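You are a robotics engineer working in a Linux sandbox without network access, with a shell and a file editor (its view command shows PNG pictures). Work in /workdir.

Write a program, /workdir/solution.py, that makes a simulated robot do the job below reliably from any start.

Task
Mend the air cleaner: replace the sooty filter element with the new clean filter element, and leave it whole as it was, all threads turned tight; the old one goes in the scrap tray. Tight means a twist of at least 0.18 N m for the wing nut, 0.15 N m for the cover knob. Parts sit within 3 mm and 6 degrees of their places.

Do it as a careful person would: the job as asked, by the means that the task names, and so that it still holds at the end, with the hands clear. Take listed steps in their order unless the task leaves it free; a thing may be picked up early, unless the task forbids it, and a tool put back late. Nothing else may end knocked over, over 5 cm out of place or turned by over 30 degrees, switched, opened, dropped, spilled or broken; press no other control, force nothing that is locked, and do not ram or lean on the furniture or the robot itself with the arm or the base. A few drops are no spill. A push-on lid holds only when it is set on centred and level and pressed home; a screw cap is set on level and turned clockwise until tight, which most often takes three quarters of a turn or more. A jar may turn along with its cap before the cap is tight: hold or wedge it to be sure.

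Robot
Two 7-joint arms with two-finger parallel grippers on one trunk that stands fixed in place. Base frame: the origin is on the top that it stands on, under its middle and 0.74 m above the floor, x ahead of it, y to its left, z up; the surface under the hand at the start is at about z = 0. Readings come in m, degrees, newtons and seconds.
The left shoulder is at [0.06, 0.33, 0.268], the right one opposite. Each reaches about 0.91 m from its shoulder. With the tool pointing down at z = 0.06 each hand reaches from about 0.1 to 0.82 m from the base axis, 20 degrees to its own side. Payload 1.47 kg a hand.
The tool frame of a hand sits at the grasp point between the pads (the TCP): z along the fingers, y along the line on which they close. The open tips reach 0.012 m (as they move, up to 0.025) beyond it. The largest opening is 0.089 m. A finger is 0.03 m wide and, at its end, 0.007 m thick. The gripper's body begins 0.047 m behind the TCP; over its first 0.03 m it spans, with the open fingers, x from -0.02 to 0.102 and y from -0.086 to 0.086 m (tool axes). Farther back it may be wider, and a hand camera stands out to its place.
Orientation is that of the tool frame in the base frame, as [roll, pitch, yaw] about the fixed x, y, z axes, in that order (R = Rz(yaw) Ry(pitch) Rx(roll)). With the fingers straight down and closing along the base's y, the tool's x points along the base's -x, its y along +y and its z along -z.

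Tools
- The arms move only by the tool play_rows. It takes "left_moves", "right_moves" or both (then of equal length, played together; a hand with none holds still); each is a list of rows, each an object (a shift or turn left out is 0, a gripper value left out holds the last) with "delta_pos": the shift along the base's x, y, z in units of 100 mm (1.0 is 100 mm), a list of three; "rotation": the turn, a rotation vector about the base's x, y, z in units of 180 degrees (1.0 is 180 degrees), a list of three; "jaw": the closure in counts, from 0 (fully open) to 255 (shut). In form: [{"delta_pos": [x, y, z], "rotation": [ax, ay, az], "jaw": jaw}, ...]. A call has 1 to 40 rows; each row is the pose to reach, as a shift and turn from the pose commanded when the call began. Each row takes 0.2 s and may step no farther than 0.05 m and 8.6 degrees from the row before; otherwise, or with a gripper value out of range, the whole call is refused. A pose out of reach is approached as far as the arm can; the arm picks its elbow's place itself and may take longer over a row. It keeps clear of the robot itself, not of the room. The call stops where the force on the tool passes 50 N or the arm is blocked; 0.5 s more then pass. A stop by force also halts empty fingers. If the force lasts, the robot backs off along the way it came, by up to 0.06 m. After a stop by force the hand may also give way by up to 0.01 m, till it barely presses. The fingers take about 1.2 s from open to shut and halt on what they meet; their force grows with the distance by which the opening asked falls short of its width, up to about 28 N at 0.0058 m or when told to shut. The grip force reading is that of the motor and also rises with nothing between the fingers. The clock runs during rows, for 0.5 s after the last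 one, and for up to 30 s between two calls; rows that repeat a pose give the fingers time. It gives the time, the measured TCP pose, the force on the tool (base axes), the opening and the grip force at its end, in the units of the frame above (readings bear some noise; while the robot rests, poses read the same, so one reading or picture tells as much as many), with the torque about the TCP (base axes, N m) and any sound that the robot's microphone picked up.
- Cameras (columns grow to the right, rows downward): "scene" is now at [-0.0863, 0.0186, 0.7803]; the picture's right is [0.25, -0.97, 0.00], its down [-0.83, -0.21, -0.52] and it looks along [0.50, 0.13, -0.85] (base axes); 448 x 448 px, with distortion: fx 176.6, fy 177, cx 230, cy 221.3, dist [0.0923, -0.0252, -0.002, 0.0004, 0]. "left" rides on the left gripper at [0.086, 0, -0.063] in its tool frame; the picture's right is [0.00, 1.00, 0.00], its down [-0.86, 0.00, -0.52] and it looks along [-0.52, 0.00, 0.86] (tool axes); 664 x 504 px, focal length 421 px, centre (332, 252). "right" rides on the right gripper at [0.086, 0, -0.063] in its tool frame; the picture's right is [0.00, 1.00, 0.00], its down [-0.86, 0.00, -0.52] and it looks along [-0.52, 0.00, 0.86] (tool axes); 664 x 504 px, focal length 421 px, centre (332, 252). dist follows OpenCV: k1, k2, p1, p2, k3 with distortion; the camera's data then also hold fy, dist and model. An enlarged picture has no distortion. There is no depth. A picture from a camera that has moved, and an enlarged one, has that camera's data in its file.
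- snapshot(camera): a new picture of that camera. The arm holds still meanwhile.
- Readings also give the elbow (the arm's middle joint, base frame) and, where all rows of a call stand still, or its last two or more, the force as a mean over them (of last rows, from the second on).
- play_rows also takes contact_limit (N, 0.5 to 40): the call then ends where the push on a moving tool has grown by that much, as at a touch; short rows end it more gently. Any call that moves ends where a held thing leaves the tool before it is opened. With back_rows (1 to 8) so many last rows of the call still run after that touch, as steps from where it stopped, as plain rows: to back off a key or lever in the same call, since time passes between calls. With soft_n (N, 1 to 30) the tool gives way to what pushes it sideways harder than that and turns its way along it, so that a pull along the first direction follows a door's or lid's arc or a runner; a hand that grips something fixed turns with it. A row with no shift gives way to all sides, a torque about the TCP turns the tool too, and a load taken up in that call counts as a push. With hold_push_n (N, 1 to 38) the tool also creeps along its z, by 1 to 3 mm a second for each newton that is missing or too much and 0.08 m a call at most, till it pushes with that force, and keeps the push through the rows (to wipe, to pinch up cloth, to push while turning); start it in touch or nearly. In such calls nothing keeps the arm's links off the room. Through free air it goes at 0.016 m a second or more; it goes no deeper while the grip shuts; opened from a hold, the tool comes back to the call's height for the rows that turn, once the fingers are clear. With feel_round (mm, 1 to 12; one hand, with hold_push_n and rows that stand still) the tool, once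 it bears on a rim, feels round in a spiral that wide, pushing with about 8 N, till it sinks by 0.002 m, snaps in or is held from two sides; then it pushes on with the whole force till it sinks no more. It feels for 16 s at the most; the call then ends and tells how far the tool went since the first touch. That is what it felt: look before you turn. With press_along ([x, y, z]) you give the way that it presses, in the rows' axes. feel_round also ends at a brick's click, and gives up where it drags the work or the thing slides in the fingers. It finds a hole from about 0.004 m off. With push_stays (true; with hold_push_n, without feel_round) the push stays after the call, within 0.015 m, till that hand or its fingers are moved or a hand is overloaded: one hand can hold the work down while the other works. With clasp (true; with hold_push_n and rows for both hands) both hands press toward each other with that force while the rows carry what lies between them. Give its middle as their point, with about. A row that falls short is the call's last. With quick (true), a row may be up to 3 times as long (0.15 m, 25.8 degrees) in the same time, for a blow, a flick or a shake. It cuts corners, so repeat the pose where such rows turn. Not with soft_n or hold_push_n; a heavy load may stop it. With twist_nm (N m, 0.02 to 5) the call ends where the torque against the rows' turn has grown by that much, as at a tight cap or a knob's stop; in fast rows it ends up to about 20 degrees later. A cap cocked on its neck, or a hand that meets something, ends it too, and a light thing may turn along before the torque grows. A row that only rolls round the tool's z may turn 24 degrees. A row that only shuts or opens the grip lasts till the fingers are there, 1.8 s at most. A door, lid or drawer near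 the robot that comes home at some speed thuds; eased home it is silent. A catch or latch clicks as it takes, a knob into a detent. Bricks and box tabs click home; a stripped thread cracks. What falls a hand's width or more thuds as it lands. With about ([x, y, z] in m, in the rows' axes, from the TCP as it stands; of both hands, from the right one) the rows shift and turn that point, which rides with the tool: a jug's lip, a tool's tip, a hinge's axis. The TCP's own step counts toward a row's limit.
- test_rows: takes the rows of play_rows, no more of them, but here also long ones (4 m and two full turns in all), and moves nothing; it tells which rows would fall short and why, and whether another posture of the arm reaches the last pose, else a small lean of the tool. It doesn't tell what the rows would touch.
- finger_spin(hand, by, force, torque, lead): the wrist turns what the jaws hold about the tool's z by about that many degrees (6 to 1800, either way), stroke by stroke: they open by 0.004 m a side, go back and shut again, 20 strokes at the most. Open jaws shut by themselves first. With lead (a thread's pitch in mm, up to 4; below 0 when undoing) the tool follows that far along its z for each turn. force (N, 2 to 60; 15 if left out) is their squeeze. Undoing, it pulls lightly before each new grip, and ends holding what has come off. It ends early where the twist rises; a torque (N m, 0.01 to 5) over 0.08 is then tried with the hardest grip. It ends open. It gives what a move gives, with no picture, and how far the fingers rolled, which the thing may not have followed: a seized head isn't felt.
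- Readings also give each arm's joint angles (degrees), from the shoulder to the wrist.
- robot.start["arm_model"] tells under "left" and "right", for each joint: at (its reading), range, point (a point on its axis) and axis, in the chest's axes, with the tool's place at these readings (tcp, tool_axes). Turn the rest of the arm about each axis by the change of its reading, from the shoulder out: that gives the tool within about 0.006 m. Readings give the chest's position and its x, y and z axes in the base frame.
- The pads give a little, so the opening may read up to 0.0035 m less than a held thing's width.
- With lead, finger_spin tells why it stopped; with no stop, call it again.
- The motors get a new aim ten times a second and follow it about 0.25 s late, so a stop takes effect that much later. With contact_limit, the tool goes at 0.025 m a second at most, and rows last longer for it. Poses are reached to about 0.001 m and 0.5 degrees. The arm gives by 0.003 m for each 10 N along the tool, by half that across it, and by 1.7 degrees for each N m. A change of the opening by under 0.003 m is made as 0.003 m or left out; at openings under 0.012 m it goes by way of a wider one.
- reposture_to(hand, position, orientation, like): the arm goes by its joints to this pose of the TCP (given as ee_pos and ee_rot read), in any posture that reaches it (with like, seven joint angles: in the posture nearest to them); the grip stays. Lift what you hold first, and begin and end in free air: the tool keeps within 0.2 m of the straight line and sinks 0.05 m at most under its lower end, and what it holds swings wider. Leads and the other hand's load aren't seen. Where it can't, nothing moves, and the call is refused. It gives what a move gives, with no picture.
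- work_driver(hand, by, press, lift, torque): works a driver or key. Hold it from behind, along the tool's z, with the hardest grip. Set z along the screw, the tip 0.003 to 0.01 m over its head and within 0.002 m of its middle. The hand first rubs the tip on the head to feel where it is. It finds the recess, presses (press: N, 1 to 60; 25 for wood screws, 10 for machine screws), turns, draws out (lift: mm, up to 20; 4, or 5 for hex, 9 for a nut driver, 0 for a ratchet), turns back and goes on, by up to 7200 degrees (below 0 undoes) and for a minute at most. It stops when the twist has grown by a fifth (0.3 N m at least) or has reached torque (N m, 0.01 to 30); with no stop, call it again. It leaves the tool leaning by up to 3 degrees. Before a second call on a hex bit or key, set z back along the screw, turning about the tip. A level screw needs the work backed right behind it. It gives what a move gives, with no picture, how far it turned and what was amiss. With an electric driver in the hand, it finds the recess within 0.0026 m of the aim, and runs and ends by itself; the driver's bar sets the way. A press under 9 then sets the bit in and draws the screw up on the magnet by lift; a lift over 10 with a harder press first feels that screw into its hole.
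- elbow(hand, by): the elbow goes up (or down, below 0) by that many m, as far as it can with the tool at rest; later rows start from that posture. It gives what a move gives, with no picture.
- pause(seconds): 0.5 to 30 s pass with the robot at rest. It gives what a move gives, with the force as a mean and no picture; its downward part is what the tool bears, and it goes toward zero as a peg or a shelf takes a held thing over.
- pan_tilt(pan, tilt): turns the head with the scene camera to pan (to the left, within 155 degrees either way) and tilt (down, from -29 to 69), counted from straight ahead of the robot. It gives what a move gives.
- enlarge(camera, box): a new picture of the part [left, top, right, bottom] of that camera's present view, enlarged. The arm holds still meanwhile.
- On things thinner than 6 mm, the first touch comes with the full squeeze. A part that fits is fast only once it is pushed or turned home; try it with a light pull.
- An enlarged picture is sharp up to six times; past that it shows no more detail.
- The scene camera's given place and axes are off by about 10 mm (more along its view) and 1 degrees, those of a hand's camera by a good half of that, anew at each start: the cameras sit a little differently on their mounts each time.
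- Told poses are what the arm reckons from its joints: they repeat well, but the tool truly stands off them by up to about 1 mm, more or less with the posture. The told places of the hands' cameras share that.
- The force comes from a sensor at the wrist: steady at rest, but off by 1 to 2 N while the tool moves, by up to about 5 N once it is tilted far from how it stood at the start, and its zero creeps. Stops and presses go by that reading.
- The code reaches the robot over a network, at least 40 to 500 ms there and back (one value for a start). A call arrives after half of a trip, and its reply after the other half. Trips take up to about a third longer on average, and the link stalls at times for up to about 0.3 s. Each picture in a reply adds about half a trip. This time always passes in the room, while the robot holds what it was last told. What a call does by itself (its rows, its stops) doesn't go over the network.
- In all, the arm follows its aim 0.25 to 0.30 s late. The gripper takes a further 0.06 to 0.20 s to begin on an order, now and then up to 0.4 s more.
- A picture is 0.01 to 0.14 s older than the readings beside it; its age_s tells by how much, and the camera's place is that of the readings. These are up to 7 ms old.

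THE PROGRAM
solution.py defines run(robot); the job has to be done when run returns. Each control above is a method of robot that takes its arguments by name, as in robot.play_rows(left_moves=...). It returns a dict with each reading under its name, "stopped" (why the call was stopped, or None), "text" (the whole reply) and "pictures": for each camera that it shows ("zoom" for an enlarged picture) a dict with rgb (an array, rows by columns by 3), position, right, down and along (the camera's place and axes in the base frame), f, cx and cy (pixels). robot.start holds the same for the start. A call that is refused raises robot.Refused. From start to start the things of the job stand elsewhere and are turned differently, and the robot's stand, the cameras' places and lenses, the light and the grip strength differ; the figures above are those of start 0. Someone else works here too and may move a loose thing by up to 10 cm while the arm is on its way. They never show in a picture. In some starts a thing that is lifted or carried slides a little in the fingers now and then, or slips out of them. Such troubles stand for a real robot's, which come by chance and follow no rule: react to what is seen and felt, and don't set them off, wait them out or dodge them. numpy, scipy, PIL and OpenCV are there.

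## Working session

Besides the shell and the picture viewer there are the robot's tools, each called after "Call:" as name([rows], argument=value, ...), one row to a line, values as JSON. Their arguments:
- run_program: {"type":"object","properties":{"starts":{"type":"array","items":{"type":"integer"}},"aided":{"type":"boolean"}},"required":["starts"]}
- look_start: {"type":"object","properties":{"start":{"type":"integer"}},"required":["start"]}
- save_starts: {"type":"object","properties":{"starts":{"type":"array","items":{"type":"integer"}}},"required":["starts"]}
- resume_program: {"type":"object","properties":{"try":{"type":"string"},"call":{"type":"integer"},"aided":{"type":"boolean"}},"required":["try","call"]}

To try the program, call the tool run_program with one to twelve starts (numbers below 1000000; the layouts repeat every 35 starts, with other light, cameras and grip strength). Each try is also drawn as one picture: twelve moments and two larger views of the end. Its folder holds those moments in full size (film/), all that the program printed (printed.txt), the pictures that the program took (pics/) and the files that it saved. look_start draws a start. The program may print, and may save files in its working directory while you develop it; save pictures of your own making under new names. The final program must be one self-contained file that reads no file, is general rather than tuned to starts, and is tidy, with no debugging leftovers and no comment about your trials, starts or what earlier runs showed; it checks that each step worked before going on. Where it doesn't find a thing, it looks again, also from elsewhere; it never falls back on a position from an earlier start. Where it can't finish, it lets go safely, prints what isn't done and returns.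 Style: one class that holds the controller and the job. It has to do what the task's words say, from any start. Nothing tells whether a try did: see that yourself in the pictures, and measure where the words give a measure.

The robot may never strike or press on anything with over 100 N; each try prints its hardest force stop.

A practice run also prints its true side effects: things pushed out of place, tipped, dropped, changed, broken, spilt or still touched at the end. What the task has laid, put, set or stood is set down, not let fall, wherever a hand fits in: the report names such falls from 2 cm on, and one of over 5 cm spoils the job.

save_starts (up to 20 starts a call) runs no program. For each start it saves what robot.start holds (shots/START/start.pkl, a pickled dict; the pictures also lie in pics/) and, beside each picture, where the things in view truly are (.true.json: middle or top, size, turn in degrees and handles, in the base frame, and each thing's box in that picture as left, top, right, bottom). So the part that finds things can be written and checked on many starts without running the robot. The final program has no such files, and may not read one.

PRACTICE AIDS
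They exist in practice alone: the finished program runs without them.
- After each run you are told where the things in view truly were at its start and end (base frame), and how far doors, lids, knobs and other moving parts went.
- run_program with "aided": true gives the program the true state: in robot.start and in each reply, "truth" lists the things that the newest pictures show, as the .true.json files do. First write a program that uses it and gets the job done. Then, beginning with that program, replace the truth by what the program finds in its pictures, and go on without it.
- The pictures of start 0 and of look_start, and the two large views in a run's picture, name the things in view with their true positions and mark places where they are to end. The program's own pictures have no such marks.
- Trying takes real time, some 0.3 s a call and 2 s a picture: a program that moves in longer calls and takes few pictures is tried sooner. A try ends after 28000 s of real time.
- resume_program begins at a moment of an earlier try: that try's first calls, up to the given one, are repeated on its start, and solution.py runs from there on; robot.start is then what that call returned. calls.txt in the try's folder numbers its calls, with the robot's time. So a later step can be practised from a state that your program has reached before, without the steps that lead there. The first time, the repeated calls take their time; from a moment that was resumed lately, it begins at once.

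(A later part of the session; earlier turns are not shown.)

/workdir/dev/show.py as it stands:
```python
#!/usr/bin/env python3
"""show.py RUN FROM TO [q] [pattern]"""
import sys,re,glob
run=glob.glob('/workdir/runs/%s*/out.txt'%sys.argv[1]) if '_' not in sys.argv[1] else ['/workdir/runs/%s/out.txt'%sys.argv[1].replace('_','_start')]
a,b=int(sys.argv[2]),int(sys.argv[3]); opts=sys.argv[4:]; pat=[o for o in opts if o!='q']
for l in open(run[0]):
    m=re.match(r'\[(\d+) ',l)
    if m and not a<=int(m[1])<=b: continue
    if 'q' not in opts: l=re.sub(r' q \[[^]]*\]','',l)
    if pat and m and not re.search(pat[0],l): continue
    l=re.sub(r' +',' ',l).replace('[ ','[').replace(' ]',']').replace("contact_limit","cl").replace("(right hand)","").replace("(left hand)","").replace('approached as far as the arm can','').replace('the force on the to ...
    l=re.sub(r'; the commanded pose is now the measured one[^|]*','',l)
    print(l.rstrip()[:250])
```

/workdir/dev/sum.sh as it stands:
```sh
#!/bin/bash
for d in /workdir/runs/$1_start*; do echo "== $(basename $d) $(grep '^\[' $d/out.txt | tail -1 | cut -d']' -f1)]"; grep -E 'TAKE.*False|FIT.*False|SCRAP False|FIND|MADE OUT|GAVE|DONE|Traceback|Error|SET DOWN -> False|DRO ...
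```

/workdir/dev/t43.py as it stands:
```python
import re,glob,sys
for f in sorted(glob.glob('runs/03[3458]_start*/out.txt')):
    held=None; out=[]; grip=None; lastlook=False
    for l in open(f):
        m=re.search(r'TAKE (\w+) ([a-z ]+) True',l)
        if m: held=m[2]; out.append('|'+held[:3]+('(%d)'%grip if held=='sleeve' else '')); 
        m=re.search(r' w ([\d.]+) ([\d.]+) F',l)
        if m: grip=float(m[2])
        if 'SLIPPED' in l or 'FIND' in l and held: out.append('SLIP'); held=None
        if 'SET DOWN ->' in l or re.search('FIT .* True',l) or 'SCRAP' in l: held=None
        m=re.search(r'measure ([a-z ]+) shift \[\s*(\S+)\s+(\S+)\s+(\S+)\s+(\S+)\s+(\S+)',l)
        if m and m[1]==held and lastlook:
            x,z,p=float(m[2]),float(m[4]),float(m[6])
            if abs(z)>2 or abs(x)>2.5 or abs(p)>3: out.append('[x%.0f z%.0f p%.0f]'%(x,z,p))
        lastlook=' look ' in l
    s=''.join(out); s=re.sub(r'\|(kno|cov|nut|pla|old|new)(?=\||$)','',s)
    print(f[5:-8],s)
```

Call:
run_program(starts=[219,223,240,225,231,242,233,214,218,224,213,237], aided=true)

```text
start 219: the program ran to its end; ended at 1328 s after 597 calls; force stops 0; side effects: none; picture: runs/040_start219/film.png
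truly, at the start (base frame, m): clean filter element middle [0.145, -0.162, 0.024], turned 173.0 degrees; filter cover middle [0.05, 0.13, 0.123], turned 90.0 degrees; cover knob middle [0.05, 0.13, 0.176], turned 90.0 degrees; scrap tray top [0.177, -0.016, 0.004], turned -40.0 degrees
truly, at the end (base frame, m): filter cover middle [0.05, 0.129, 0.123], turned 90.0 degrees; cover knob middle [0.05, 0.13, 0.176], turned 176.0 degrees; sooty filter element middle [0.176, -0.016, 0.028], turned 140.0 degrees; scrap tray top [0.177, -0.016, 0.004], turned -40.0 degrees

start 223: the program ran to its end; ended at 1115 s after 571 calls; force stops 0; side effects: none; picture: runs/040_start223/film.png
truly, at the start (base frame, m): clean filter element middle [0.177, 0.027, 0.024], turned -131.0 degrees; filter cover middle [0.05, 0.13, 0.123], turned 90.0 degrees; cover knob middle [0.05, 0.13, 0.176], turned 90.0 degrees; scrap tray top [0.004, -0.153, 0.004], turned 98.0 degrees
truly, at the end (base frame, m): filter cover middle [0.05, 0.129, 0.123], turned 91.0 degrees; cover knob middle [0.05, 0.13, 0.176], turned 131.0 degrees; sooty filter element middle [0.006, -0.153, 0.028], turned -32.0 degrees

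start 240: the program ran to its end; ended at 1246 s after 564 calls; force stops 1, the hardest at 50 N; side effects: none; picture: runs/040_start240/film.png
truly, at the start (base frame, m): clean filter element middle [0.222, -0.123, 0.024], turned 75.0 degrees; filter cover middle [0.05, 0.13, 0.123], turned 90.0 degrees; cover knob middle [0.05, 0.13, 0.176], turned 90.0 degrees; scrap tray top [0.046, -0.161, 0.004], turned 96.0 degrees
truly, at the end (base frame, m): filter cover middle [0.05, 0.129, 0.123], turned 90.0 degrees; cover knob middle [0.05, 0.13, 0.176], turned 170.0 degrees; sooty filter element middle [0.045, -0.162, 0.028], turned 147.0 degrees; scrap tray top [0.046, -0.162, 0.004], turned 96.0 degrees

start 225: the program ran to its end; ended at 1186 s after 588 calls; force stops 0; side effects: none; picture: runs/040_start225/film.png
truly, at the start (base frame, m): clean filter element middle [0.182, -0.471, 0.024], turned 60.0 degrees; filter cover middle [0.05, -0.17, 0.123], turned 90.0 degrees; cover knob middle [0.05, -0.17, 0.176], turned 90.0 degrees; scrap tray top [0.025, -0.571, 0.004], turned 102.0 degrees
truly, at the end (base frame, m): filter cover middle [0.05, -0.17, 0.123], turned 90.0 degrees; cover knob middle [0.05, -0.17, 0.176], turned -143.0 degrees; sooty filter element middle [0.023, -0.569, 0.028], turned -78.0 degrees; scrap tray top [0.025, -0.572, 0.004], turned 102.0 degrees

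start 231: the program ran to its end; ended at 1220 s after 610 calls; force stops 0; side effects: none; picture: runs/040_start231/film.png
truly, at the start (base frame, m): clean filter element middle [0.197, -0.139, 0.024], turned 105.0 degrees; filter cover middle [0.05, -0.17, 0.123], turned 90.0 degrees; cover knob middle [0.05, -0.17, 0.176], turned 90.0 degrees; scrap tray top [0.206, -0.404, 0.004], turned 73.0 degrees
truly, at the end (base frame, m): filter cover middle [0.051, -0.17, 0.123], turned 90.0 degrees; cover knob middle [0.05, -0.17, 0.176], turned -13.0 degrees; sooty filter element middle [0.208, -0.402, 0.028], turned -132.0 degrees; scrap tray top [0.207, -0.403, 0.004], turned 73.0 degrees

start 242: the program ran to its end; ended at 1189 s after 595 calls; force stops 0; side effects: none; picture: runs/040_start242/film.png
truly, at the start (base frame, m): clean filter element middle [0.189, -0.288, 0.024], turned 26.0 degrees; filter cover middle [0.05, -0.17, 0.123], turned 90.0 degrees; cover knob middle [0.05, -0.17, 0.176], turned 90.0 degrees
truly, at the end (base frame, m): clean filter element middle [0.05, -0.17, 0.102], turned 90.0 degrees; filter cover middle [0.049, -0.17, 0.123], turned -90.0 degrees; cover knob middle [0.05, -0.17, 0.176], turned 157.0 degrees; sooty filter element middle [0.095, -0.574, 0.028], turned -79.0 degrees; scrap tray top [0.095, -0.575, 0.004], turned 101.0 degrees

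start 233: the program ran to its end; ended at 1547 s after 631 calls; force stops 0; side effects: none; picture: runs/040_start233/film.png
truly, at the start (base frame, m): clean filter element middle [0.2, -0.305, 0.024], turned -126.0 degrees; filter cover middle [0.1, -0.17, 0.123], turned 90.0 degrees; cover knob middle [0.1, -0.17, 0.176], turned 90.0 degrees; scrap tray top [0.203, -0.574, 0.004], turned 96.0 degrees
truly, at the end (base frame, m): filter cover middle [0.1, -0.17, 0.123], turned 89.0 degrees; cover knob middle [0.1, -0.17, 0.176], turned -160.0 degrees; sooty filter element middle [0.202, -0.574, 0.028], turned -84.0 degrees; scrap tray top [0.203, -0.574, 0.004], turned 96.0 degrees

start 214: the program ran to its end; ended at 1267 s after 652 calls; force stops 0; side effects: none; picture: runs/040_start214/film.png
truly, at the start (base frame, m): clean filter element middle [0.205, -0.303, 0.024], turned -138.0 degrees; filter cover middle [0.1, -0.12, 0.123], turned 90.0 degrees; cover knob middle [0.1, -0.12, 0.176], turned 90.0 degrees; scrap tray top [0.079, -0.514, 0.004], turned 77.0 degrees
truly, at the end (base frame, m): clean filter element middle [0.1, -0.121, 0.102], turned 90.0 degrees; filter cover middle [0.101, -0.12, 0.123], turned 90.0 degrees; cover knob middle [0.1, -0.12, 0.176], turned 178.0 degrees; sooty filter element middle [0.077, -0.519, 0.028], turned -103.0 degrees; scrap tray top [0.079, -0.515, 0.004], turned 77.0 degrees

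start 218: the program ran to its end; ended at 1242 s after 582 calls; force stops 0; side effects: none; picture: runs/040_start218/film.png
truly, at the start (base frame, m): clean filter element middle [0.241, 0.204, 0.024], turned 78.0 degrees; filter cover middle [0.1, 0.18, 0.123], turned 90.0 degrees; cover knob middle [0.1, 0.18, 0.176], turned 90.0 degrees; scrap tray top [0.193, -0.094, 0.004], turned -127.0 degrees; scrap tray middle [0.193, -0.094, 0.013], turned -127.0 degrees
truly, at the end (base frame, m): filter cover middle [0.1, 0.18, 0.123], turned 90.0 degrees; cover knob middle [0.1, 0.18, 0.176], turned 173.0 degrees; sooty filter element middle [0.193, -0.095, 0.028], turned -127.0 degrees; scrap tray top [0.193, -0.094, 0.004], turned -127.0 degrees

start 224: the program ran to its end; ended at 1353 s after 644 calls; force stops 0; side effects: none; picture: runs/040_start224/film.png
truly, at the start (base frame, m): clean filter element middle [0.229, 0.226, 0.024], turned 134.0 degrees; filter cover middle [0.085, 0.085, 0.123], turned -135.0 degrees; cover knob middle [0.085, 0.085, 0.176], turned -135.0 degrees; scrap tray top [0.42, 0.299, 0.004], turned -159.0 degrees; air cleaner leaflet middle [0.238, -0.101, 0.133], turned -125.0 degrees
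truly, at the end (base frame, m): foam sleeve middle [0.085, 0.085, 0.102], turned -136.0 degrees; filter cover middle [0.085, 0.086, 0.123], turned -135.0 degrees; cover knob middle [0.085, 0.085, 0.176], turned -86.0 degrees; sooty filter element middle [0.419, 0.297, 0.028], turned -134.0 degrees; scrap tray top [0.42, 0.299, 0.004], turned -159.0 degrees

start 213: the program ran to its end; ended at 1252 s after 517 calls; force stops 0; side effects: none; picture: runs/040_start213/film.png
truly, at the start (base frame, m): clean filter element middle [0.088, 0.151, 0.024], turned -56.0 degrees; filter cover middle [0.15, -0.03, 0.123], turned -90.0 degrees; cover knob middle [0.15, -0.03, 0.176], turned -90.0 degrees; scrap tray top [0.267, 0.283, 0.004], turned -85.0 degrees; air cleaner leaflet middle [0.423, -0.108, 0.133], turned -76.0 degrees
truly, at the end (base frame, m): filter cover middle [0.149, -0.03, 0.123], turned -90.0 degrees; cover knob middle [0.15, -0.03, 0.176], turned -65.0 degrees; sooty filter element middle [0.268, 0.284, 0.028], turned 45.0 degrees; scrap tray top [0.268, 0.283, 0.004], turned -85.0 degrees

start 237: the program ran to its end; ended at 1079 s after 539 calls; force stops 0; side effects: none; picture: runs/040_start237/film.png
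truly, at the start (base frame, m): clean filter element middle [0.568, -0.024, 0.024], turned -118.0 degrees; filter cover middle [0.4, 0.08, 0.123], turned 90.0 degrees; cover knob middle [0.4, 0.08, 0.176], turned 90.0 degrees; scrap tray top [0.252, -0.307, 0.004], turned 108.0 degrees; air cleaner leaflet middle [0.217, 0.087, 0.133], turned 92.0 degrees; scrap tray middle [0.252, -0.307, 0.013], turned 108.0 degrees
truly, at the end (base frame, m): clean filter element middle [0.4, 0.079, 0.102], turned -90.0 degrees; filter cover middle [0.401, 0.08, 0.123], turned 90.0 degrees; cover knob middle [0.4, 0.08, 0.176], turned 47.0 degrees; sooty filter element middle [0.256, -0.311, 0.028], turned 133.0 degrees; scrap tray top [0.253, -0.308, 0.004], turned 108.0 degrees
```

```bash
cd /workdir; dev/sum.sh 040 | cut -c1-500; sed -i 's/03\[3458\]/04[0-9]/' dev/t43.py; python3 dev/t43.py | cut -c1-200; grep -n "leant\|stops so far: 1 | stopped" runs/040*/out.txt | cut -c1-400; cat runs/040_start240/printed.txt | head
```

```text
== 040_start213 [517 1252 2262]
513 FIT knob True;DONE;

== 040_start214 [652 1267 2418]
355 TAKE right new element False;359 FIND new element;370 ~tilt 0 merit 0.83 TRUE [0.301, -0.528, 0.024] tilt 0;387 FIND new element;398 ~tilt 100 merit 0.72 TRUE [0.196, -0.481, 0.023] tilt 99;421 FIND new element;432 ~tilt 0 merit 0.82 TRUE [-0.133, -0.534, 0.024] tilt 0;432 FIT new element False;649 FIT knob True;DONE;

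== 040_start218 [582 1242 2398]
578 FIT knob True;DONE;

== 040_start219 [597 1328 2528]
358 FIT new element False;593 FIT knob True;DONE;

== 040_start223 [571 1115 2155]
567 FIT knob True;DONE;

== 040_start224 [644 1353 2471]
330 TAKE right new element False;333 FIND new element;346 ~tilt 0 merit 0.81 TRUE [0.308, 0.232, 0.024] tilt 0;371 TAKE right sleeve False;399 TAKE left sleeve False;640 FIT knob True;DONE;

== 040_start225 [588 1186 2280]
585 FIT knob True;DONE;

== 040_start231 [606 1220 2376]
397 FIND sleeve;404 ~tilt 0 merit 0.90 TRUE [0.051, -0.17, 0.103] tilt 0;602 FIT knob True;DONE;

== 040_start233 [631 1547 2788]
463 TAKE right nut False;466 FIND nut;480 ~tilt 0 merit 0.69 TRUE [0.197, -0.207, 0.01] tilt 0;627 FIT knob True;DONE;

== 040_start237 [539 1079 1989]
339 FIND sleeve;350 ~tilt 0 merit 0.96 TRUE [0.399, -0.425, 0.021] tilt 0;535 FIT knob True;DONE;

== 040_start240 [564 1246 2325]
560 FIT knob True;DONE;

== 040_start242 [595 1189 2367]
591 FIT knob True;DONE;

040_start213 |sle(14)[x0 z-6 p0]|sle(1)|kno[x-0 z-2 p0]
040_start214 |sle(16)|newSLIP|new[x2 z-1 p3]|new[x0 z-6 p-0]|sle(1)|cov[x0 z-6 p-0]
040_start218 |sle(15)|sle(1)
040_start219 |cov[x0 z-3 p-0]|sle(16)|new[x-0 z-4 p-0]|sle(1)
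040_start223 |sle(16)|new[x0 z-3 p0]|sle(1)[x-0 z-3 p-0]|nut[x-3 z-3 p-1]
040_start224 |cov[x4 z1 p1]|nut[x3 z1 p0]|sle(16)|sle(2)|sle(1)[x1 z-3 p0]
040_start225 |sle(16)|new[x0 z-5 p0]|sle(1)|pla[x-4 z-2 p-12]
040_start231 |sle(14)|sle(4)[x9 z-12 p-2]SLIP|sle(14)|pla[x0 z-2 p1]
040_start233 |sle(15)|sle(2)[x1 z-11 p0]
040_start237 |sle(16)|sle(1)SLIP|sle(2)[x1 z-3 p0]
040_start240 |sle(16)|sle(1)
040_start242 |sle(16)[x-0 z-3 p0]|new[x1 z-1 p3]|old[x1 z-4 p0]|new[x0 z-3 p0]|sle(1)[x0 z-5 p0]|cov[x1 z2 p-0]
```

```bash
cd /workdir; cat dev/fits.py; python3 dev/fits.py 040 "sleeve" | cut -c1-260
```

```text
import sys,re,pickle,glob,numpy as np
np.set_printoptions(precision=1,suppress=True,linewidth=200)
for d in sorted(glob.glob('/workdir/runs/%s_start*'%sys.argv[1])):
    L=[]
    with open(d+'/log.pkl','rb') as f:
        while True:
            try: e=pickle.load(f); e.pop('pic'); L.append(e)
            except EOFError: break
    cov={}; c0=None; last=None
    for e in L:
        for t in e['truth'] or []:
            if t['name']=='filter cover' and 'centre' in t:
                last=np.array(t['centre'][:2]); c0=last if c0 is None else c0
        cov[e['n']]=last
    c0=np.round(c0/0.005)*0.005
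    lines=open(d+'/out.txt').read().split('\n')
    for i,l in enumerate(lines):
        m=re.search(r'FIT (\w+ ?\w*) (True|False)',l)
        if not m or not re.search(sys.argv[2],m[1]): continue
        j=max(k for k in range(i) if ' approach ' in lines[k]); seg=lines[j:i]
        def err(x): return np.array(re.search(r'err \[([^]]*)\]',x)[1].split(),float)
        cut=next((k for k,x in enumerate(seg) if ' play ' in x),len(seg))
        pm=[x for x in seg[:cut] if 'measure '+m[1] in x and 'err' in x]; cm=[x for x in seg[:cut] if 'measure cleaner' in x]
        if not pm or not cm: print(d[-3:],m[1],m[2],'--'); continue
        n=int(cm[0][1:].split()[0]); pm=max(pm,key=lambda x:re.search(r'merit (\S+)',x)[1]); pe=err(pm); ce=err(cm[0])[:2]+(cov[n]-c0)*1000
        pl=[x for x in seg[cut:] if ' play ' in x][:4]
        P=[np.array(re.search(r'\[([-\d. ]+)\] w',x)[1].split(),float) for x in pl]
        st=[k for k,x in enumerate(pl) if 'contact_limit' in x][-1]
        print(d[-3:],pl[0].split('play ')[1][0],m[1],m[2].ljust(5),'part',pe[:2],'cl',ce,'miss',ce-pe[:2],'drift',(P[st][:2]-P[0][:2])*1000,'z %.4f yaw %.0f'%(P[st][2],P[st][3]),re.search(r'F (\[[^]]*\])',pl[st])[1],re.search(r'merit (\S+)',pm)[1],re.search(r'q \[([^]]*)\]',pl[st])[1].split()[3],pm.split(']')[-1].strip()[:7])
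213 r sleeve True  part [-1.   0.1] cl [-0.4 -0.3] miss [ 0.6 -0.4] drift [-0.7  0.1] z 0.1296 yaw 90 [-0.5 -0.6  0.1] 0.89 156 2.6s
214 r sleeve True  part [-0.2 -0.1] cl [ 0.1 -0.4] miss [ 0.3 -0.3] drift [ 0.3 -0.2] z 0.1305 yaw 90 [0.3 0.5 0.6] 0.94 170 3.0s
218 l sleeve True  part [ 0.5 -1.4] cl [ 0.4 -0.7] miss [-0.1  0.7] drift [-0.3  0.6] z 0.1294 yaw -90 [ 0.1 -0.6 -0.3] 0.88 176 4.8s
219 l sleeve True  part [-0.3  0.9] cl [0.5 0. ] miss [ 0.8 -0.9] drift [0.1 0.1] z 0.1303 yaw 90 [-0.3 -0.1 -0.2] 0.80 174 4.5s
223 l sleeve True  part [-0.4 -0.4] cl [-0.2  0.1] miss [0.2 0.5] drift [-0.1 -0.5] z 0.1298 yaw -90 [0.2 0.3 0. ] 0.88 173 tilt 1 
224 r sleeve True  part [0.4 2.5] cl [0.3 0.7] miss [-0.1 -1.8] drift [-0.3  0.7] z 0.1305 yaw 45 [0.3 0.5 0. ] 0.88 137 2.4s
225 r sleeve True  part [0.2 1. ] cl [0.1 0.5] miss [-0.1 -0.5] drift [-0.1  0.5] z 0.1301 yaw 90 [ 0.9 -0.4  0.8] 0.92 177 4.4s
231 r sleeve True  part [1.2 0.2] cl [ 1.  -0.2] miss [-0.2 -0.4] drift [ 0.2 -0.2] z 0.1321 yaw 90 [ 0.  -0.7  0.3] 0.95 176 3.3s
233 r sleeve True  part [-0.4 -0.4] cl [0.1 0. ] miss [0.5 0.4] drift [0.1 0.6] z 0.1298 yaw 90 [-0.3 -0.1  0.7] 0.94 178 3.2s
237 r sleeve True  part [-0.1  1.5] cl [0.2 0.3] miss [ 0.3 -1.2] drift [0.4 0.3] z 0.1305 yaw 90 [ 0.5 -0.1 -0.3] 0.92 110 2.8s
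240 l sleeve True  part [ 1.3 -0.9] cl [ 0.4 -0.9] miss [-0.9  0. ] drift [-0.2 -0.8] z 0.1302 yaw -90 [ 0.4 -0.3  0.1] 0.87 173 3.3s
242 r sleeve True  part [-0.9  0.3] cl [-1.3 -0.2] miss [-0.4 -0.5] drift [ 0.  -0.1] z 0.1297 yaw 90 [-0.3  0.   0.6] 0.93 176 2.7s
```

```bash
cd /workdir; grep -n "stops so far\|stopped" runs/040_start240/out.txt | grep -v "torque grew\|as much as was asked" | head -5 | cut -c1-420; grep -c "" runs/040_start240/out.txt;  grep -n -i "50 N\|force stop\|passed" runs/040_start240/out.txt runs/040_start240/calls.txt runs/040_start240/printed.txt | head | cut -c1-400
```

```text
432:[364 784 1467]    play l 1  [ 0.2109  0.5501  0.0359 90.1   ] w 0.0536 6.3 F [ 0.  -0.3  0.5] Tz 0.0 q [ 15 -75 -86 162 -81  77  88] stopped in row 1 (left hand): the held thing left the tool; the commanded pose is now the measured one
522:[434 925 1723]    play l 1 {'hold_push_n': 5, 'feel_round': 4} [ 0.0498  0.1294  0.1715 15.    ] w 0.0161 27.8 F [-0.4 -0.6  1.1] Tz 0.01 q [ 52 -71  36 167  34  82  74] the left tool went since the first touch: [-0.0014, 0.001, -0.0022] | stopped in row 1 (left hand): it sank and bears again, or is held from two sides; the commanded pose is now the measured one
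625:[520 1127 2113]    play l 1 {'hold_push_n': 5, 'feel_round': 4} [  0.0493   0.1295   0.1994 -14.7   ] w 0.0308 27.5 F [ 0.7  0.1 -3.1] Tz -0.02 q [ 92 -59   1 165   1  75  77] stops so far: 1, the hardest at 50 N | stopped in row 1 (left hand): the force on the tool passed its limit at 50 N (the readings are from after the stop); the commanded pose is now the measured one
626:[521 1133 2122]    play l 25  [  0.0507   0.1296   0.1986 164.9   ] w 0.0308 27.5 F [ 7.8 -2.  -3.1] Tz 0.0 q [140 -74 -35 163 -34  88 -65] stops so far: 1, the hardest at 50 N
627:[522 1134 2124]    play l 1  [  0.0506   0.1296   0.1986 164.8   ] w 0.0308 28.1 F [ 8.1 -4.7 -9.9] Tz 0.01 q [140 -74 -35 162 -34  88 -65] stops so far: 1, the hardest at 50 N
673
runs/040_start240/out.txt:625:[520 1127 2113]    play l 1 {'hold_push_n': 5, 'feel_round': 4} [  0.0493   0.1295   0.1994 -14.7   ] w 0.0308 27.5 F [ 0.7  0.1 -3.1] Tz -0.02 q [ 92 -59   1 165   1  75  77] stops so far: 1, the hardest at 50 N | stopped in row 1 (left hand): the force on the tool passed its limit at 50 N (the readings are from after the stop); the commanded pose is now the measured
runs/040_start240/out.txt:626:[521 1133 2122]    play l 25  [  0.0507   0.1296   0.1986 164.9   ] w 0.0308 27.5 F [ 7.8 -2.  -3.1] Tz 0.0 q [140 -74 -35 163 -34  88 -65] stops so far: 1, the hardest at 50 N
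runs/040_start240/out.txt:627:[522 1134 2124]    play l 1  [  0.0506   0.1296   0.1986 164.8   ] w 0.0308 28.1 F [ 8.1 -4.7 -9.9] Tz 0.01 q [140 -74 -35 162 -34  88 -65] stops so far: 1, the hardest at 50 N
runs/040_start240/out.txt:628:[523 1135 2126]    play l 1  [  0.0506   0.1296   0.1987 164.8   ] w 0.0308 27.5 F [ 7.5 -3.4 -5.9] Tz -0.01 q [140 -74 -35 162 -34  88 -66] stops so far: 1, the hardest at 50 N
runs/040_start240/out.txt:629:[524 1140 2132]    play l 11  [  0.0486   0.1299   0.1967 -14.5   ] w 0.0308 28.0 F [-0.1 -2.7  0.5] Tz -0.01 q [ 92 -59   1 165   1  74  78] stops so far: 1, the hardest at 50 N
runs/040_start240/out.txt:630:[525 1143 2136]    play l 8 {'twist_nm': 0.12} [  0.0515   0.1294   0.1962 165.2   ] w 0.0304 28.6 F [ 6.8 -2.5  0.6] Tz 0.01 q [139 -74 -35 163 -34  88 -66] stops so far: 1, the hardest at 50 N
runs/040_start240/out.txt:631:[526 1148 2141]    play l 11  [  0.0499   0.1297   0.1969 -14.6   ] w 0.0308 28.0 F [ 0.  -2.6  0.8] Tz 0.0 q [ 92 -59   1 165   1  74  77] stops so far: 1, the hardest at 50 N
runs/040_start240/out.txt:632:[527 1150 2145]    play l 8 {'twist_nm': 0.12} [  0.0504   0.1297   0.1965 165.2   ] w 0.0308 27.9 F [0.  0.3 0.7] Tz 0.0 q [139 -74 -35 163 -34  88 -65] stops so far: 1, the hardest at 50 N
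runs/040_start240/out.txt:633:[528 1155 2149]    play l 11  [  0.0497   0.1294   0.1968 -14.5   ] w 0.0308 28.3 F [ 0.1 -2.5  0.5] Tz 0.0 q [ 92 -59   1 165   1  74  78] stops so far: 1, the hardest at 50 N
runs/040_start240/out.txt:634:[529 1157 2153]    play l 8 {'twist_nm': 0.12} [  0.0502   0.1297   0.1963 165.2   ] w 0.0308 28.4 F [-0.4 -0.5  0.5] Tz 0.0 q [139 -74 -35 163 -34  88 -65] stops so far: 1, the hardest at 50 N
```

```bash
cd /workdir; python3 dev/show.py 040_224 355 404 | cut -c1-200; python3 dev/show.py 040_219 345 362 | cut -c1-200
```

```text
[355 708 1261] play r 9 {'cl': 6} [0.308 0.2313 0.0562 -48.] w 0.0587 0.0 F [-0.1 0.8 -0.1] Tz 0.01
[356 710 1263] play r 1 [0.3091 0.2318 0.0564 -48.] w 0.04 27.4 F [0. 0.3 0.] Tz 0.0
[357 713 1273] play r 9 [0.3088 0.2315 0.1362 -48.] w 0.04 27.9 F [0.2 0.7 -0.3] Tz 0.0
[357 713 1273] TAKE right new element True
[358 713 1274] test every row is in reach
[359 714 1279] play r 4 [0.308 0.2319 0.2683 -47.9] w 0.04 27.6 F [-0.1 0.4 -0.3] Tz 0.01
[360 722 1307] play r 36 [0.086 0.0857 0.2682 -135.3] w 0.04 27.7 F [0.2 0.5 -0.5] Tz 0.0
[360 722 1307] approach right 2 -> 0 34.1s
[362 724 1311] look 37 right [0.0859 0.0859 0.2685 -135.4 0.1 -0.2]
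[362 724 1314] measure new element shift [0.3 0.5 -0.4 0.1 0.6 0.] merit 0.76 err [-0.7 -1.3 0.1 -0.3] 2.4s
[362 724 1314] measure cleaner shift [-0.6 0.1 -0.2 0. 0. 0.] merit 0.81 err [332.8 293.3 -0. -46.2] 0.1s
[363 727 1321] play r 1 [0.0843 0.0862 0.2679 -135.2] w 0.04 27.9 F [0.1 0.4 -0.6] Tz 0.0
[364 728 1323] play r 1 [0.0848 0.086 0.2388 -135.3] w 0.04 28.0 F [0.3 0.7 -0.2] Tz 0.01
[365 734 1339] play r 25 {'cl': 4} [0.0845 0.0857 0.14 -135.2] w 0.04 28.5 F [0.3 0.5 -0.5] Tz 0.01
[366 736 1344] play r 6 {'cl': 3} [0.0838 0.0855 0.1346 -135.2] w 0.04 27.8 F [-0.4 0.3 0.2] Tz 0.01 stopped in row 5 : TOUCH; the commanded pose now lies on the row's line, as far along as the tool g
[367 737 1348] play r 1 [0.0838 0.0856 0.1346 -135.2] w 0.0583 0.1 F [-0.1 0.6 -0.2] Tz 0.01
[368 739 1352] play r 5 [0.0849 0.0852 0.1949 -135.2] w 0.0583 0.0 F [0.1 0.4 -0.2] Tz 0.01
[369 740 1355] play r 1 [0.084 0.0852 0.2319 -135.2] w 0.0583 0.0 F [0. 0.7 0.1] Tz 0.0
[371 741 1358] look 38 right [0.0842 0.0854 0.2317 -135.3 -0.2 0.]
[371 741 1358] measure cleaner shift [1.7 0.2 -0.1 0. 0.1 0.1] merit 0.57 err [333.9 294.5 -0. -46.1] 0.3s
[371 741 1358] measure cleaner shift [-1.1 0.3 -0.5 0.1 0. 0.] merit 0.67 err [332.3 292.8 -0. -46.2] 0.1s
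[371 741 1359] measure new element shift [0.9 0.4 -1.1 0.1 -0.7 0.3] merit 0.74 err [-0.4 -0.5 -1.1 -0.1] 0.5s
[371 741 1359] FIT new element True
[371 741 1364] approach right 2 -> None 5.2s
[371 741 1364] LINE UP right sleeve None
[371 741 1364] TAKE right sleeve False
[371 741 1368] approach right 2 -> None 3.5s
[371 741 1368] LINE UP right sleeve None
[371 741 1368] TAKE right sleeve False
[372 749 1379] play r 4 [0.0839 0.0854 0.37 -135.3] w 0.0583 0.1 F [-0.2 0.7 0.2] Tz 0.01
[373 750 1381] play r 2 [0.0841 0.0855 0.3701 -135.3] w 0.0583 0.1 F [0.1 0.5 -0.1] Tz 0.0
[374 753 1384] repo r 0 [0.4568 -0.1927 0.4158 99.4] w 0.0583 0.1 F [0.2 0.6 0.1] Tz 0.01
[375 756 1389] repo r 0 [0.3408 -0.6396 0.4599 -25.] w 0.0583 0.1 F [0. 0.9 0.1] Tz 0.0
[376 758 1393] repo l 0 [0.2977 0.6484 0.3605 60.9] w 0.0889 0.0 F [-0.3 -0.4 -0.2] Tz -0.03
[377 760 1396] repo l 0 [0.1805 0.6198 0.4399 59.8] w 0.0889 0.1 F [-0.3 -0.3 -0.5] Tz 0.0
[378 762 1398] play l 1 [0.1795 0.6202 0.4399 59.8] w 0.0889 0.2 F [0. -0.3 -0.4] Tz 0.0
[379 767 1405] play l 14 [0.2233 0.0863 0.44 -29.9] w 0.0889 0.0 F [-0.2 -0.2 -0.6] Tz -0.02
[380 768 1407] play l 1 [0.2231 0.0849 0.3998 -29.9] w 0.0889 0.0 F [0.1 -0.2 -0.4] Tz 0.01
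[380 768 1407] approach left 48 -> 47 9.3s
[382 770 1410] look 39 left [0.2231 0.085 0.3998 -29.9 0. 0.]
[383 775 1419] play l 20 [-0.0358 0.1554 0.401 179.7] w 0.0889 0.1 F [-0.1 -0.4 -0.3] Tz 0.0
[383 775 1419] approach left 48 -> 27 8.1s
[385 776 1422] look 40 left [-0.0355 0.1553 0.4009 179.9 0. -0.2]
[386 776 1423] test every row is in reach
[387 778 1424] play l 2 [-0.0354 0.1547 0.4604 179.9] w 0.0889 0.1 F [-0.2 -0.4 -0.4] Tz 0.0
[388 782 1427] play l 12 [0.085 -0.0355 0.4603 -89.7] w 0.0889 0.0 F [-0.4 -0.1 -0.2] Tz 0.0
[389 783 1429] play l 4 [0.0841 -0.0348 0.3191 -90.2] w 0.0889 0.1 F [0. -0.8 0.] Tz 0.01
[389 783 1429] approach left 48 -> 39 6.6s
[391 784 1431] look 41 left [0.0841 -0.0349 0.3198 -90.2 0. 0.3]
[391 784 1432] measure cleaner shift [-4.4 -0.7 1.2 0.4 -0.2 -0.1] merit 0.83 err [329.6 289.2 0. -45.8] 0.7s
[391 784 1432] measure cleaner shift [5.6 3.4 2. 0.2 0.1 0.1] merit 0.80 err [334.1 299.2 0. -46.] 0.6s
[391 784 1433] measure cleaner shift [-3.5 3.4 3.2 0.5 0.2 -0.1] merit 0.66 err [327.5 293. 0. -45.7] 0.7s
[391 784 1433] measure cleaner shift [0.2 0. -0.1 0.1 -0.1 -0.] merit 0.83 err [333.6 293.5 -0. -45.6] 0.1s
[391 784 1434] measure cleaner shift [-0. 0.2 0.2 -0.1 0. 0.1] merit 0.80 err [333.5 293.5 0. -45.7] 0.1s
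[391 784 1434] measure cleaner shift [-0.5 -0.3 -0.3 0.1 0. -0.1] merit 0.71 err [333.4 292.9 -0. -45.5] 0.1s
[392 784 1438] test every row is in reach
[393 792 1442] play l 14 [0.0857 0.0849 0.3191 165.] w 0.0889 0.3 F [-0.3 -0.6 -0.2] Tz 0.0
[394 793 1443] play l 2 [0.0851 0.0851 0.2398 165.1] w 0.0889 0.1 F [0.1 -0.4 0.] Tz 0.01
[394 793 1443] approach left 24 -> 11 9.2s
[396 794 1446] look 42 left [0.0852 0.0851 0.2402 165.2 0.1 0.1]
[397 797 1448] play l 8 [0.0852 0.0851 0.2399 -14.6] w 0.0889 0.1 F [-0.1 -0.6 -0.6] Tz 0.0
[399 798 1451] look 43 left [0.0851 0.085 0.2398 -14.8 -0.1 -0.2]
[399 798 1452] measure cleaner shift [-0.9 -0.2 -1. -0.1 -0.1 -0.] merit 0.85 err [332.9 292.6 -0. -45.7] 0.6s
[399 798 1453] measure cleaner shift [0.1 0.4 -1. -0.1 -0.1 0.1] merit 0.86 err [333.2 293.7 -0. -45.7] 0.5s
[399 798 1455] approach left 2 -> None 2.6s
[399 798 1455] LINE UP left sleeve None
[399 798 1455] TAKE left sleeve False
[400 806 1465] play l 4 [0.0858 0.0848 0.3701 -14.8] w 0.0889 0.1 F [-0.1 -0.6 -0.5] Tz -0.01
[401 807 1467] play l 2 [0.0858 0.0848 0.3701 -14.8] w 0.0889 0.1 F [-0.1 -0.4 -0.3] Tz 0.0
[402 809 1469] repo l 0 [0.2368 0.3451 0.4978 49.2] w 0.0889 0.1 F [0.3 -0.6 -0.4] Tz 0.01
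[403 810 1471] repo l 0 [0.0195 0.6296 0.4043 131.2] w 0.0889 0.1 F [0.4 -0.7 0.3] Tz 0.07
[404 812 1473] repo l 0 [-0.3186 0.4145 0.2646 -121.3] w 0.0889 0.1 F [-0.8 -1.2 0.2] Tz 0.03
DONE
[345 756 1456] play l 1 [0.1462 -0.1623 0.0559 -7.3] w 0.04 26.7 F [0. 0.1 0.] Tz -0.01
[346 758 1460] play l 8 [0.1464 -0.1621 0.136 -7.3] w 0.04 26.9 F [-0.3 0.2 -0.9] Tz 0.0
[346 758 1460] TAKE left new element True
[347 758 1462] test every row is in reach
[348 760 1465] play l 4 [0.1459 -0.1619 0.2673 -7.3] w 0.04 27.3 F [0.2 -0.2 -1.2] Tz -0.01
[349 764 1471] play l 12 [0.0507 0.1288 0.2688 -89.8] w 0.04 26.7 F [-0.3 0. -1.2] Tz -0.01
[349 764 1471] approach left 2 -> 1 10.9s
[351 765 1474] look 36 left [0.0507 0.1288 0.2688 -89.8 -0.2 -0.]
[351 765 1479] measure new element shift [0.3 0.6 0.4 -0.1 0.3 0.] merit 0.63 err [1.3 -0.5 0.2 0.1] 5.1s
[351 765 1484] measure new element shift [0. 0. 0. -0. 0. -0.] merit 0.62 err [1.3 -0.5 0.2 0.1] 4.8s
[351 765 1484] measure cleaner shift [0.1 0.1 0.3 -0.1 0. 0.] merit 0.82 err [173.8 327.2 0. -0.1] 0.1s
[352 775 1497] play l 1 [0.0504 0.1298 0.2669 -90.3] w 0.04 26.7 F [0.2 -0.1 -0.9] Tz -0.01
[353 776 1499] play l 1 [0.0502 0.1292 0.2378 -90.3] w 0.04 27.5 F [-0.3 0.4 -0.6] Tz -0.01
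[354 782 1508] play l 25 {'cl': 4} [0.0502 0.1292 0.1387 -90.3] w 0.04 27.2 F [0. 0.3 -0.7] Tz 0.01
[355 783 1511] play l 6 {'cl': 3} [0.0504 0.1295 0.1374 -90.3] w 0.04 27.4 F [0.4 -0.1 -0.4] Tz 0.0 stopped in row 3 : TOUCH; the commanded pose now lies on the row's line, as far along as the tool go
[356 784 1514] play l 5 {'cl': 3} [0.0504 0.1295 0.1374 -90.3] w 0.04 27.0 F [0.1 0.5 -0.1] Tz 0.0 stopped in row 2 : TOUCH; the commanded pose now lies on the row's line, as far along as the tool got
[357 790 1523] play l 1 {'hold_push_n': 5, 'feel_round': 4} [0.0498 0.1291 0.137 -89.3] w 0.04 27.5 F [0.6 -0.6 0.9] Tz -0.02 the left tool went since the first touch: [-0.0006, -0.0005, -0.0003] | st
[358 794 1530] play l 14 [0.05 0.129 0.2683 -89.2] w 0.04 27.2 F [0. -0.1 -1.] Tz -0.01
[358 794 1530] FIT new element False
[359 794 1531] test every row is in reach
[360 795 1533] play l 2 [0.0499 0.129 0.2682 -90.1] w 0.04 27.3 F [0. 0.3 -1.1] Tz 0.0
[360 795 1533] approach left 2 -> 1 3.5s
[362 796 1537] look 37 left [0.0499 0.129 0.268 -90. -0.4 -0.2]
[362 796 1542] measure new element shift [-0.3 0. -3.5 -0. -0.3 0.] merit 0.70 err [1.4 -1.3 0.9 -0.1] tilt 1 4.7s
[362 796 1548] measure new element shift [-0. 0. -0. 0. -0. -0.] merit 0.70 err [1.4 -1.3 0.9 -0.1] tilt 1 5.5s
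[362 796 1548] measure cleaner shift [-0.3 -0.1 0.2 0. 0. 0.] merit 0.82 err [173.9 326.9 0. -0.1] 0.2s
DONE
```

```bash
cd /workdir; python3 dev/show.py 040_224 400 470 "LINE|TAKE|SET|appr|FIT|measure sleeve" | cut -c1-200;  python3 dev/show.py 040_224 0 400 "SET DOWN|search" | cut -c1-200; python3 dev/show.py 040_240 512 521 | cut -c1-260; grep -h feel_round runs/040*/out.txt | sed -E 's/ +/ /g; s/ q \[[^]]*\]//' | cut -c1-300
```

```text
[406 816 1477] approach left 14 -> 9 21.4s
[409 819 1483] measure sleeve shift [1.2 0.3 -0. 0.3 0. 0.] merit 0.94 err [0.2 0.1 -0. 0.5] 0.5s
[409 819 1483] LINE UP left sleeve (array([-0.216, -0.014, 0.039, -44.51 , -20. , -0.]), 'span 0.0560 price 1.7 after 0')
[414 828 1497] TAKE left sleeve True
[418 837 1521] approach left 16 -> 6 22.3s
[420 838 1531] measure sleeve shift [0. 0.1 -1.6 -0.1 0. -0.] merit 0.93 err [0.4 -0.1 0.4 -0.1] 6.4s
[420 838 1531] SET DOWN sleeve tilt 0 [-0.315 -0.065 0.041 -44.917 -20.048 -0.028]
[427 852 1556] SET DOWN -> True
[429 854 1560] measure sleeve shift [0.2 0.3 0.1 -0. 0. 0.] merit 0.96 err [-0.4 -0.1 0.1 -0.] 1.2s
[438 884 1599] approach right 2 -> 0 19.3s
[441 886 1606] measure sleeve shift [0.6 0.5 0.4 -0.3 0. 0.] merit 0.89 err [-1.1 -0. 0.4 -0.3] 1.6s
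[441 886 1606] LINE UP right sleeve (array([-0.311, -0.07 , 0.036, 134.698, 0. , 0.]), 'span 0.0560 price 4.0 after 0')
[446 896 1620] TAKE right sleeve True
[451 911 1655] approach right 2 -> 0 35.2s
[453 912 1661] measure sleeve shift [1.3 0.7 -3. 0.2 0.4 0.] merit 0.88 err [0.4 2.5 0.1 0.4] 2.4s
[462 930 1694] measure sleeve shift [-0.2 -0.3 1.1 -0.6 0. -0.2] merit 0.92 err [0.8 1.3 1.1 0.3] 0.3s
[462 930 1694] FIT sleeve True
[466 941 1709] approach right 8 -> 3 15.0s
[469 944 1713] LINE UP right plate (array([-0.111, -0.15 , 0.031, -136.203, 0. , 0.]), 'span 0.0240 price 0.0 after 0')
DONE
[6 11 14] search cleaner 4 [0.0873 0.0809 0. 48.] 0.68 err [2.3 -4.1 -0. 3.] 0.4s
[6 11 15] search leaflet 4 [0.228 -0.104 0. -128.] 0.68 err [-10. -3. 0. -3.] 0.8s
[28 50 69] search cleaner 10 [0.0873 0.0809 0. 42.] 0.72 err [2.3 -4.1 -0. -3.] 2.0s
[28 50 73] search leaflet 10 [0.244 -0.096 0. -124.] 0.88 err [6. 5. 0. 1.] 3.8s
[28 50 74] search tray 10 [0.4236 0.2982 0. 24.] 0.96 err [3.6 -0.8 0. 3.] (old) 2.0s
[28 50 77] search new element 10 [0.2318 0.2182 0. 138.] 0.78 err [2.8 -7.8 0. 4.] 2.1s
[115 241 350] SET DOWN knob tilt 0 [0.001 0.18 0.029 -179.548 -1.531 -0.012]
[122 254 364] SET DOWN -> True
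[141 285 408] SET DOWN cover tilt 0 [-0.248 -0.207 0.091 -134.665 -0.796 -0.005]
[148 299 426] SET DOWN -> True
[224 459 732] SET DOWN nut tilt 0 [-0.087 0.161 0.028 -161.214 -0.892 -0.317]
[231 474 759] SET DOWN -> True
[250 512 850] SET DOWN plate tilt 0 [-0.109 -0.149 0.031 -135.013 -1.618 0.]
[257 525 883] SET DOWN -> True
[279 574 1011] SET DOWN sleeve tilt 0 [-0.211 -0.019 0.05 -45.305 -0.637 0.003]
[286 588 1033] SET DOWN -> True
[307 626 1107] SET DOWN old element tilt 12 [0.412 0.291 0.069 45.186 -12.795 0.067]
[314 641 1133] SET DOWN -> True
[338 672 1179] search new element 1 [0.3054 0.2354 0. 132.] 0.59 err [-2.6 3.4 0. 0.] 0.6s
DONE
[512 1116 2095] play l 4 [0.1903 0.0887 0.2388 -44.2] w 0.0308 27.7 F [0.4 -0.3 -0.1] Tz 0.0
[513 1118 2097] play l 4 [0.0506 0.1289 0.2391 -15.1] w 0.0308 28.1 F [0.5 -0.2 0.3] Tz 0.0
[513 1118 2097] approach left 24 -> 17 4.8s
[515 1119 2100] look 51 left [0.0507 0.1288 0.2391 -15.2 0. -0.]
[515 1119 2101] measure knob shift [-0.5 0.5 -0. -0.1 0.2 0.] merit 0.70 err [-0.7 0.4 -0.4 -0.3] 0.6s
[515 1119 2101] measure knob shift [-0. 0. 0. -0. -0. -0.] merit 0.68 err [-0.7 0.4 -0.4 -0.3] 0.5s
[515 1119 2101] measure cleaner shift [-0.2 0.1 0.3 -0. 0. 0.] merit 0.86 err [-0. -0.1 -0. -0.] 0.1s
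[516 1122 2104] play l 1 [0.0499 0.1283 0.24 -14.7] w 0.0308 27.8 F [0.9 -0.2 0.1] Tz 0.0
[517 1123 2106] play l 1 [0.0497 0.1283 0.2157 -14.7] w 0.0308 28.1 F [0.2 -0.1 0.5] Tz 0.0
[518 1124 2109] play l 3 {'cl': 4} [0.0496 0.1282 0.2055 -14.7] w 0.0308 28.1 F [0.3 -0.1 0.4] Tz 0.0
[519 1126 2111] play l 6 {'cl': 3} [0.0495 0.128 0.2013 -14.7] w 0.0308 27.8 F [0.2 0.2 0.3] Tz 0.0 stopped in row 4 : TOUCH; the commanded pose now lies on the row's line, as far along as the tool got
[520 1127 2113] play l 1 {'hold_push_n': 5, 'feel_round': 4} [0.0493 0.1295 0.1994 -14.7] w 0.0308 27.5 F [0.7 0.1 -3.1] Tz -0.02 stops so far: 1, the hardest at 50 N | stopped in row 1 : the force on the tool passed its limit at 50 N (the readings a
[521 1133 2122] play l 25 [0.0507 0.1296 0.1986 164.9] w 0.0308 27.5 F [7.8 -2. -3.1] Tz 0.0 stops so far: 1, the hardest at 50 N
DONE
[357 790 1523] play l 1 {'hold_push_n': 5, 'feel_round': 4} [ 0.0498 0.1291 0.137 -89.3 ] w 0.04 27.5 F [ 0.6 -0.6 0.9] Tz -0.02 the left tool went since the first touch: [-0.0006, -0.0005, -0.0003] | stopped in row 1 (left hand): it sank and bears again, or is held from two sides; the commanded pos
[484 978 1793] play r 1 {'hold_push_n': 5, 'feel_round': 4} [ 0.0848 0.0841 0.1569 178.6 ] w 0.0241 28.0 F [-0.2 1.2 0.5] Tz 0.0 the right tool went since the first touch: [0.0002, -0.0018, -0.0001] | stopped in row 1 (right hand): it sank and bears again, or is held from two sides; the commanded po
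[510 1030 1913] play r 1 {'hold_push_n': 5, 'feel_round': 4} [ 0.0845 0.085 0.1718 -165.4 ] w 0.0158 27.6 F [0.5 0.1 0.4] Tz 0.01 the right tool went since the first touch: [-0.0015, -0.0013, -0.0024] | stopped in row 1 (right hand): it sank and bears again, or is held from two sides; the commanded 
[578 1209 2221] play r 1 {'hold_push_n': 5, 'feel_round': 4} [ 0.0852 0.0857 0.1705 179.5 ] w 0.0533 27.3 F [0.1 0.1 0.6] Tz 0.01 the right tool went since the first touch: [-0.0019, -0.0015, -0.0099] | stopped in row 1 (right hand): it sank and bears again, or is held from two sides; the commanded 
[434 925 1723] play l 1 {'hold_push_n': 5, 'feel_round': 4} [ 0.0498 0.1294 0.1715 15. ] w 0.0161 27.8 F [-0.4 -0.6 1.1] Tz 0.01 the left tool went since the first touch: [-0.0014, 0.001, -0.0022] | stopped in row 1 (left hand): it sank and bears again, or is held from two sides; the commanded pose 
[520 1127 2113] play l 1 {'hold_push_n': 5, 'feel_round': 4} [ 0.0493 0.1295 0.1994 -14.7 ] w 0.0308 27.5 F [ 0.7 0.1 -3.1] Tz -0.02 stops so far: 1, the hardest at 50 N | stopped in row 1 (left hand): the force on the tool passed its limit at 50 N (the readings are from after the stop); the command
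[553 1080 2162] play r 1 {'hold_push_n': 5, 'feel_round': 4} [ 0.0492 -0.1701 0.199 135.2 ] w 0.0307 27.5 F [-0.1 -0.3 1.2] Tz 0.01 the right tool went since the first touch: [0.0018, -0.0018, -0.0022] | stopped in row 1 (right hand): it sank and bears again, or is held from two sides; the commanded
```

```bash
cd /workdir; python3 dev/fits.py 040 "knob|nut" | cut -c1-200
```

```text
213 r nut True  part [-1.   0.1] cl [-0.6 -0.4] miss [ 0.4 -0.5] drift [-0.5  0.4] z 0.1717 yaw 150 [-0.5  0.1  0.3] 0.70 153 3.6s
213 r knob True  part [ 0.7 -0.7] cl [-0.4 -0.4] miss [-1.1  0.3] drift [0.7 0.2] z 0.2011 yaw 150 [-0.2  0.6 -0.3] 0.77 149 0.9s
214 r nut True  part [ 0.8 -0.7] cl [ 0.2 -0.6] miss [-0.6  0.1] drift [-0.6  0.2] z 0.1712 yaw -135 [0.4 0.5 1. ] 0.70 167 0.9s
214 r knob True  part [0.6 0.2] cl [ 0.1 -0.5] miss [-0.5 -0.7] drift [0.3 1. ] z 0.1999 yaw -135 [0.6 0.6 1.2] 0.78 163 0.7s
218 l nut True  part [1.7 0. ] cl [ 0.6 -0.5] miss [-1.1 -0.5] drift [0.4 0.7] z 0.1716 yaw -30 [-0.4  0.1  0.4] 0.58 173 6.5s
218 l knob True  part [-0.1  0.4] cl [ 0.5 -0.5] miss [ 0.6 -0.9] drift [-0.3  1.2] z 0.1999 yaw -30 [0.6 0.4 0.1] 0.71 169 tilt 1 
219 l nut True  part [1.4 0.5] cl [ 1.5 -0.2] miss [ 0.1 -0.7] drift [ 0.2 -0.3] z 0.1716 yaw 15 [-1.5  1.7 -4. ] 0.66 167 1.3s
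219 l knob True  part [0.3 0.5] cl [ 0.8 -0.6] miss [ 0.5 -1.1] drift [-0.3  0.2] z 0.1994 yaw -30 [ 0.   0.2 -0.3] 0.61 163 0.6s
223 l nut True  part [-0.3 -0.6] cl [-0.3  0.3] miss [-0.   0.9] drift [ 0.9 -1.1] z 0.1731 yaw -75 [ 0.5 -0.8 -3.1] 0.61 168 3.6s
223 l knob True  part [-0.5  0.2] cl [-0.3  0.3] miss [0.2 0.1] drift [-0.1  0.7] z 0.1995 yaw -75 [0.3 0.  0.4] 0.72 165 tilt 1 
224 r nut True  part [-1.4 -0.5] cl [-0.5  0. ] miss [0.9 0.5] drift [-0.4  0.7] z 0.1743 yaw -165 [0.  0.4 0.5] 0.71 133 2.7s
224 r knob True  part [-0.5 -0.6] cl [-0.2  0.6] miss [0.3 1.2] drift [-1.2 -0.5] z 0.1995 yaw 135 [-0.1 -0.2  0.5] 0.76 131 0.5s
225 r nut True  part [-0.6  0.7] cl [-0.1  0.5] miss [ 0.5 -0.2] drift [-0.8 -0.5] z 0.1720 yaw -180 [ 0.3 -0.4  0.6] 0.70 173 0.9s
225 r knob True  part [1.  0.8] cl [0.  0.5] miss [-1.  -0.3] drift [ 0.5 -0.1] z 0.1999 yaw -165 [ 1.  -0.2  0.3] 0.72 168 1.1s
231 r nut True  part [ 0.5 -0.1] cl [ 1.  -0.5] miss [ 0.5 -0.4] drift [-0.5  1.1] z 0.1712 yaw 135 [ 0.3 -0.3  0.2] 0.60 170 0.8s
231 r knob True  part [ 0.7 -0. ] cl [ 0.7 -0.4] miss [-0.  -0.4] drift [0.1 0.6] z 0.2003 yaw 150 [ 0.7 -0.6 -0.2] 0.76 166 0.6s
233 r nut True  part [-0.3 -0.2] cl [-0.2  0.1] miss [0.1 0.3] drift [0.8 0.1] z 0.1732 yaw -165 [ 1.3 -0.5  3. ] 0.68 171 tilt 1 
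233 r knob True  part [ 2.2 -0.3] cl [0. 0.] miss [-2.2  0.3] drift [-0.5  0.4] z 0.2017 yaw 165 [-0.4  0.   1. ] 0.68 167 0.7s
237 r nut True  part [0.4 0.3] cl [0.1 0.2] miss [-0.3 -0.1] drift [0.3 0.2] z 0.1713 yaw 75 [0.6 0.  0.5] 0.64 109 tilt 1 
237 r knob True  part [-0.1 -0.7] cl [-0.1  0.4] miss [0.  1.1] drift [ 0.1 -0.8] z 0.1986 yaw 90 [ 0.6 -0.4  0.3] 0.74 106 0.6s
240 l nut True  part [-0.7  0. ] cl [ 0.6 -1.1] miss [ 1.3 -1.1] drift [ 0.8 -0.4] z 0.1737 yaw 15 [0.3 0.  1. ] 0.69 166 tilt 1 
240 l knob True  part [-0.7  0.4] cl [ 0.  -1.1] miss [ 0.7 -1.5] drift [-0.4 -0.3] z 0.2013 yaw -15 [0.2 0.2 0.3] 0.70 164 0.6s
242 r nut True  part [0.5 0.1] cl [-0.9  0.2] miss [-1.4  0.1] drift [-0.3 -0.1] z 0.1701 yaw 135 [0.3 0.5 1.2] 0.72 172 4.3s
242 r knob True  part [ 1.4 -1. ] cl [-0.7  0.3] miss [-2.1  1.3] drift [-0.4  0.4] z 0.2015 yaw 135 [-0.2  0.   1.1] 0.73 167 0.4s
```

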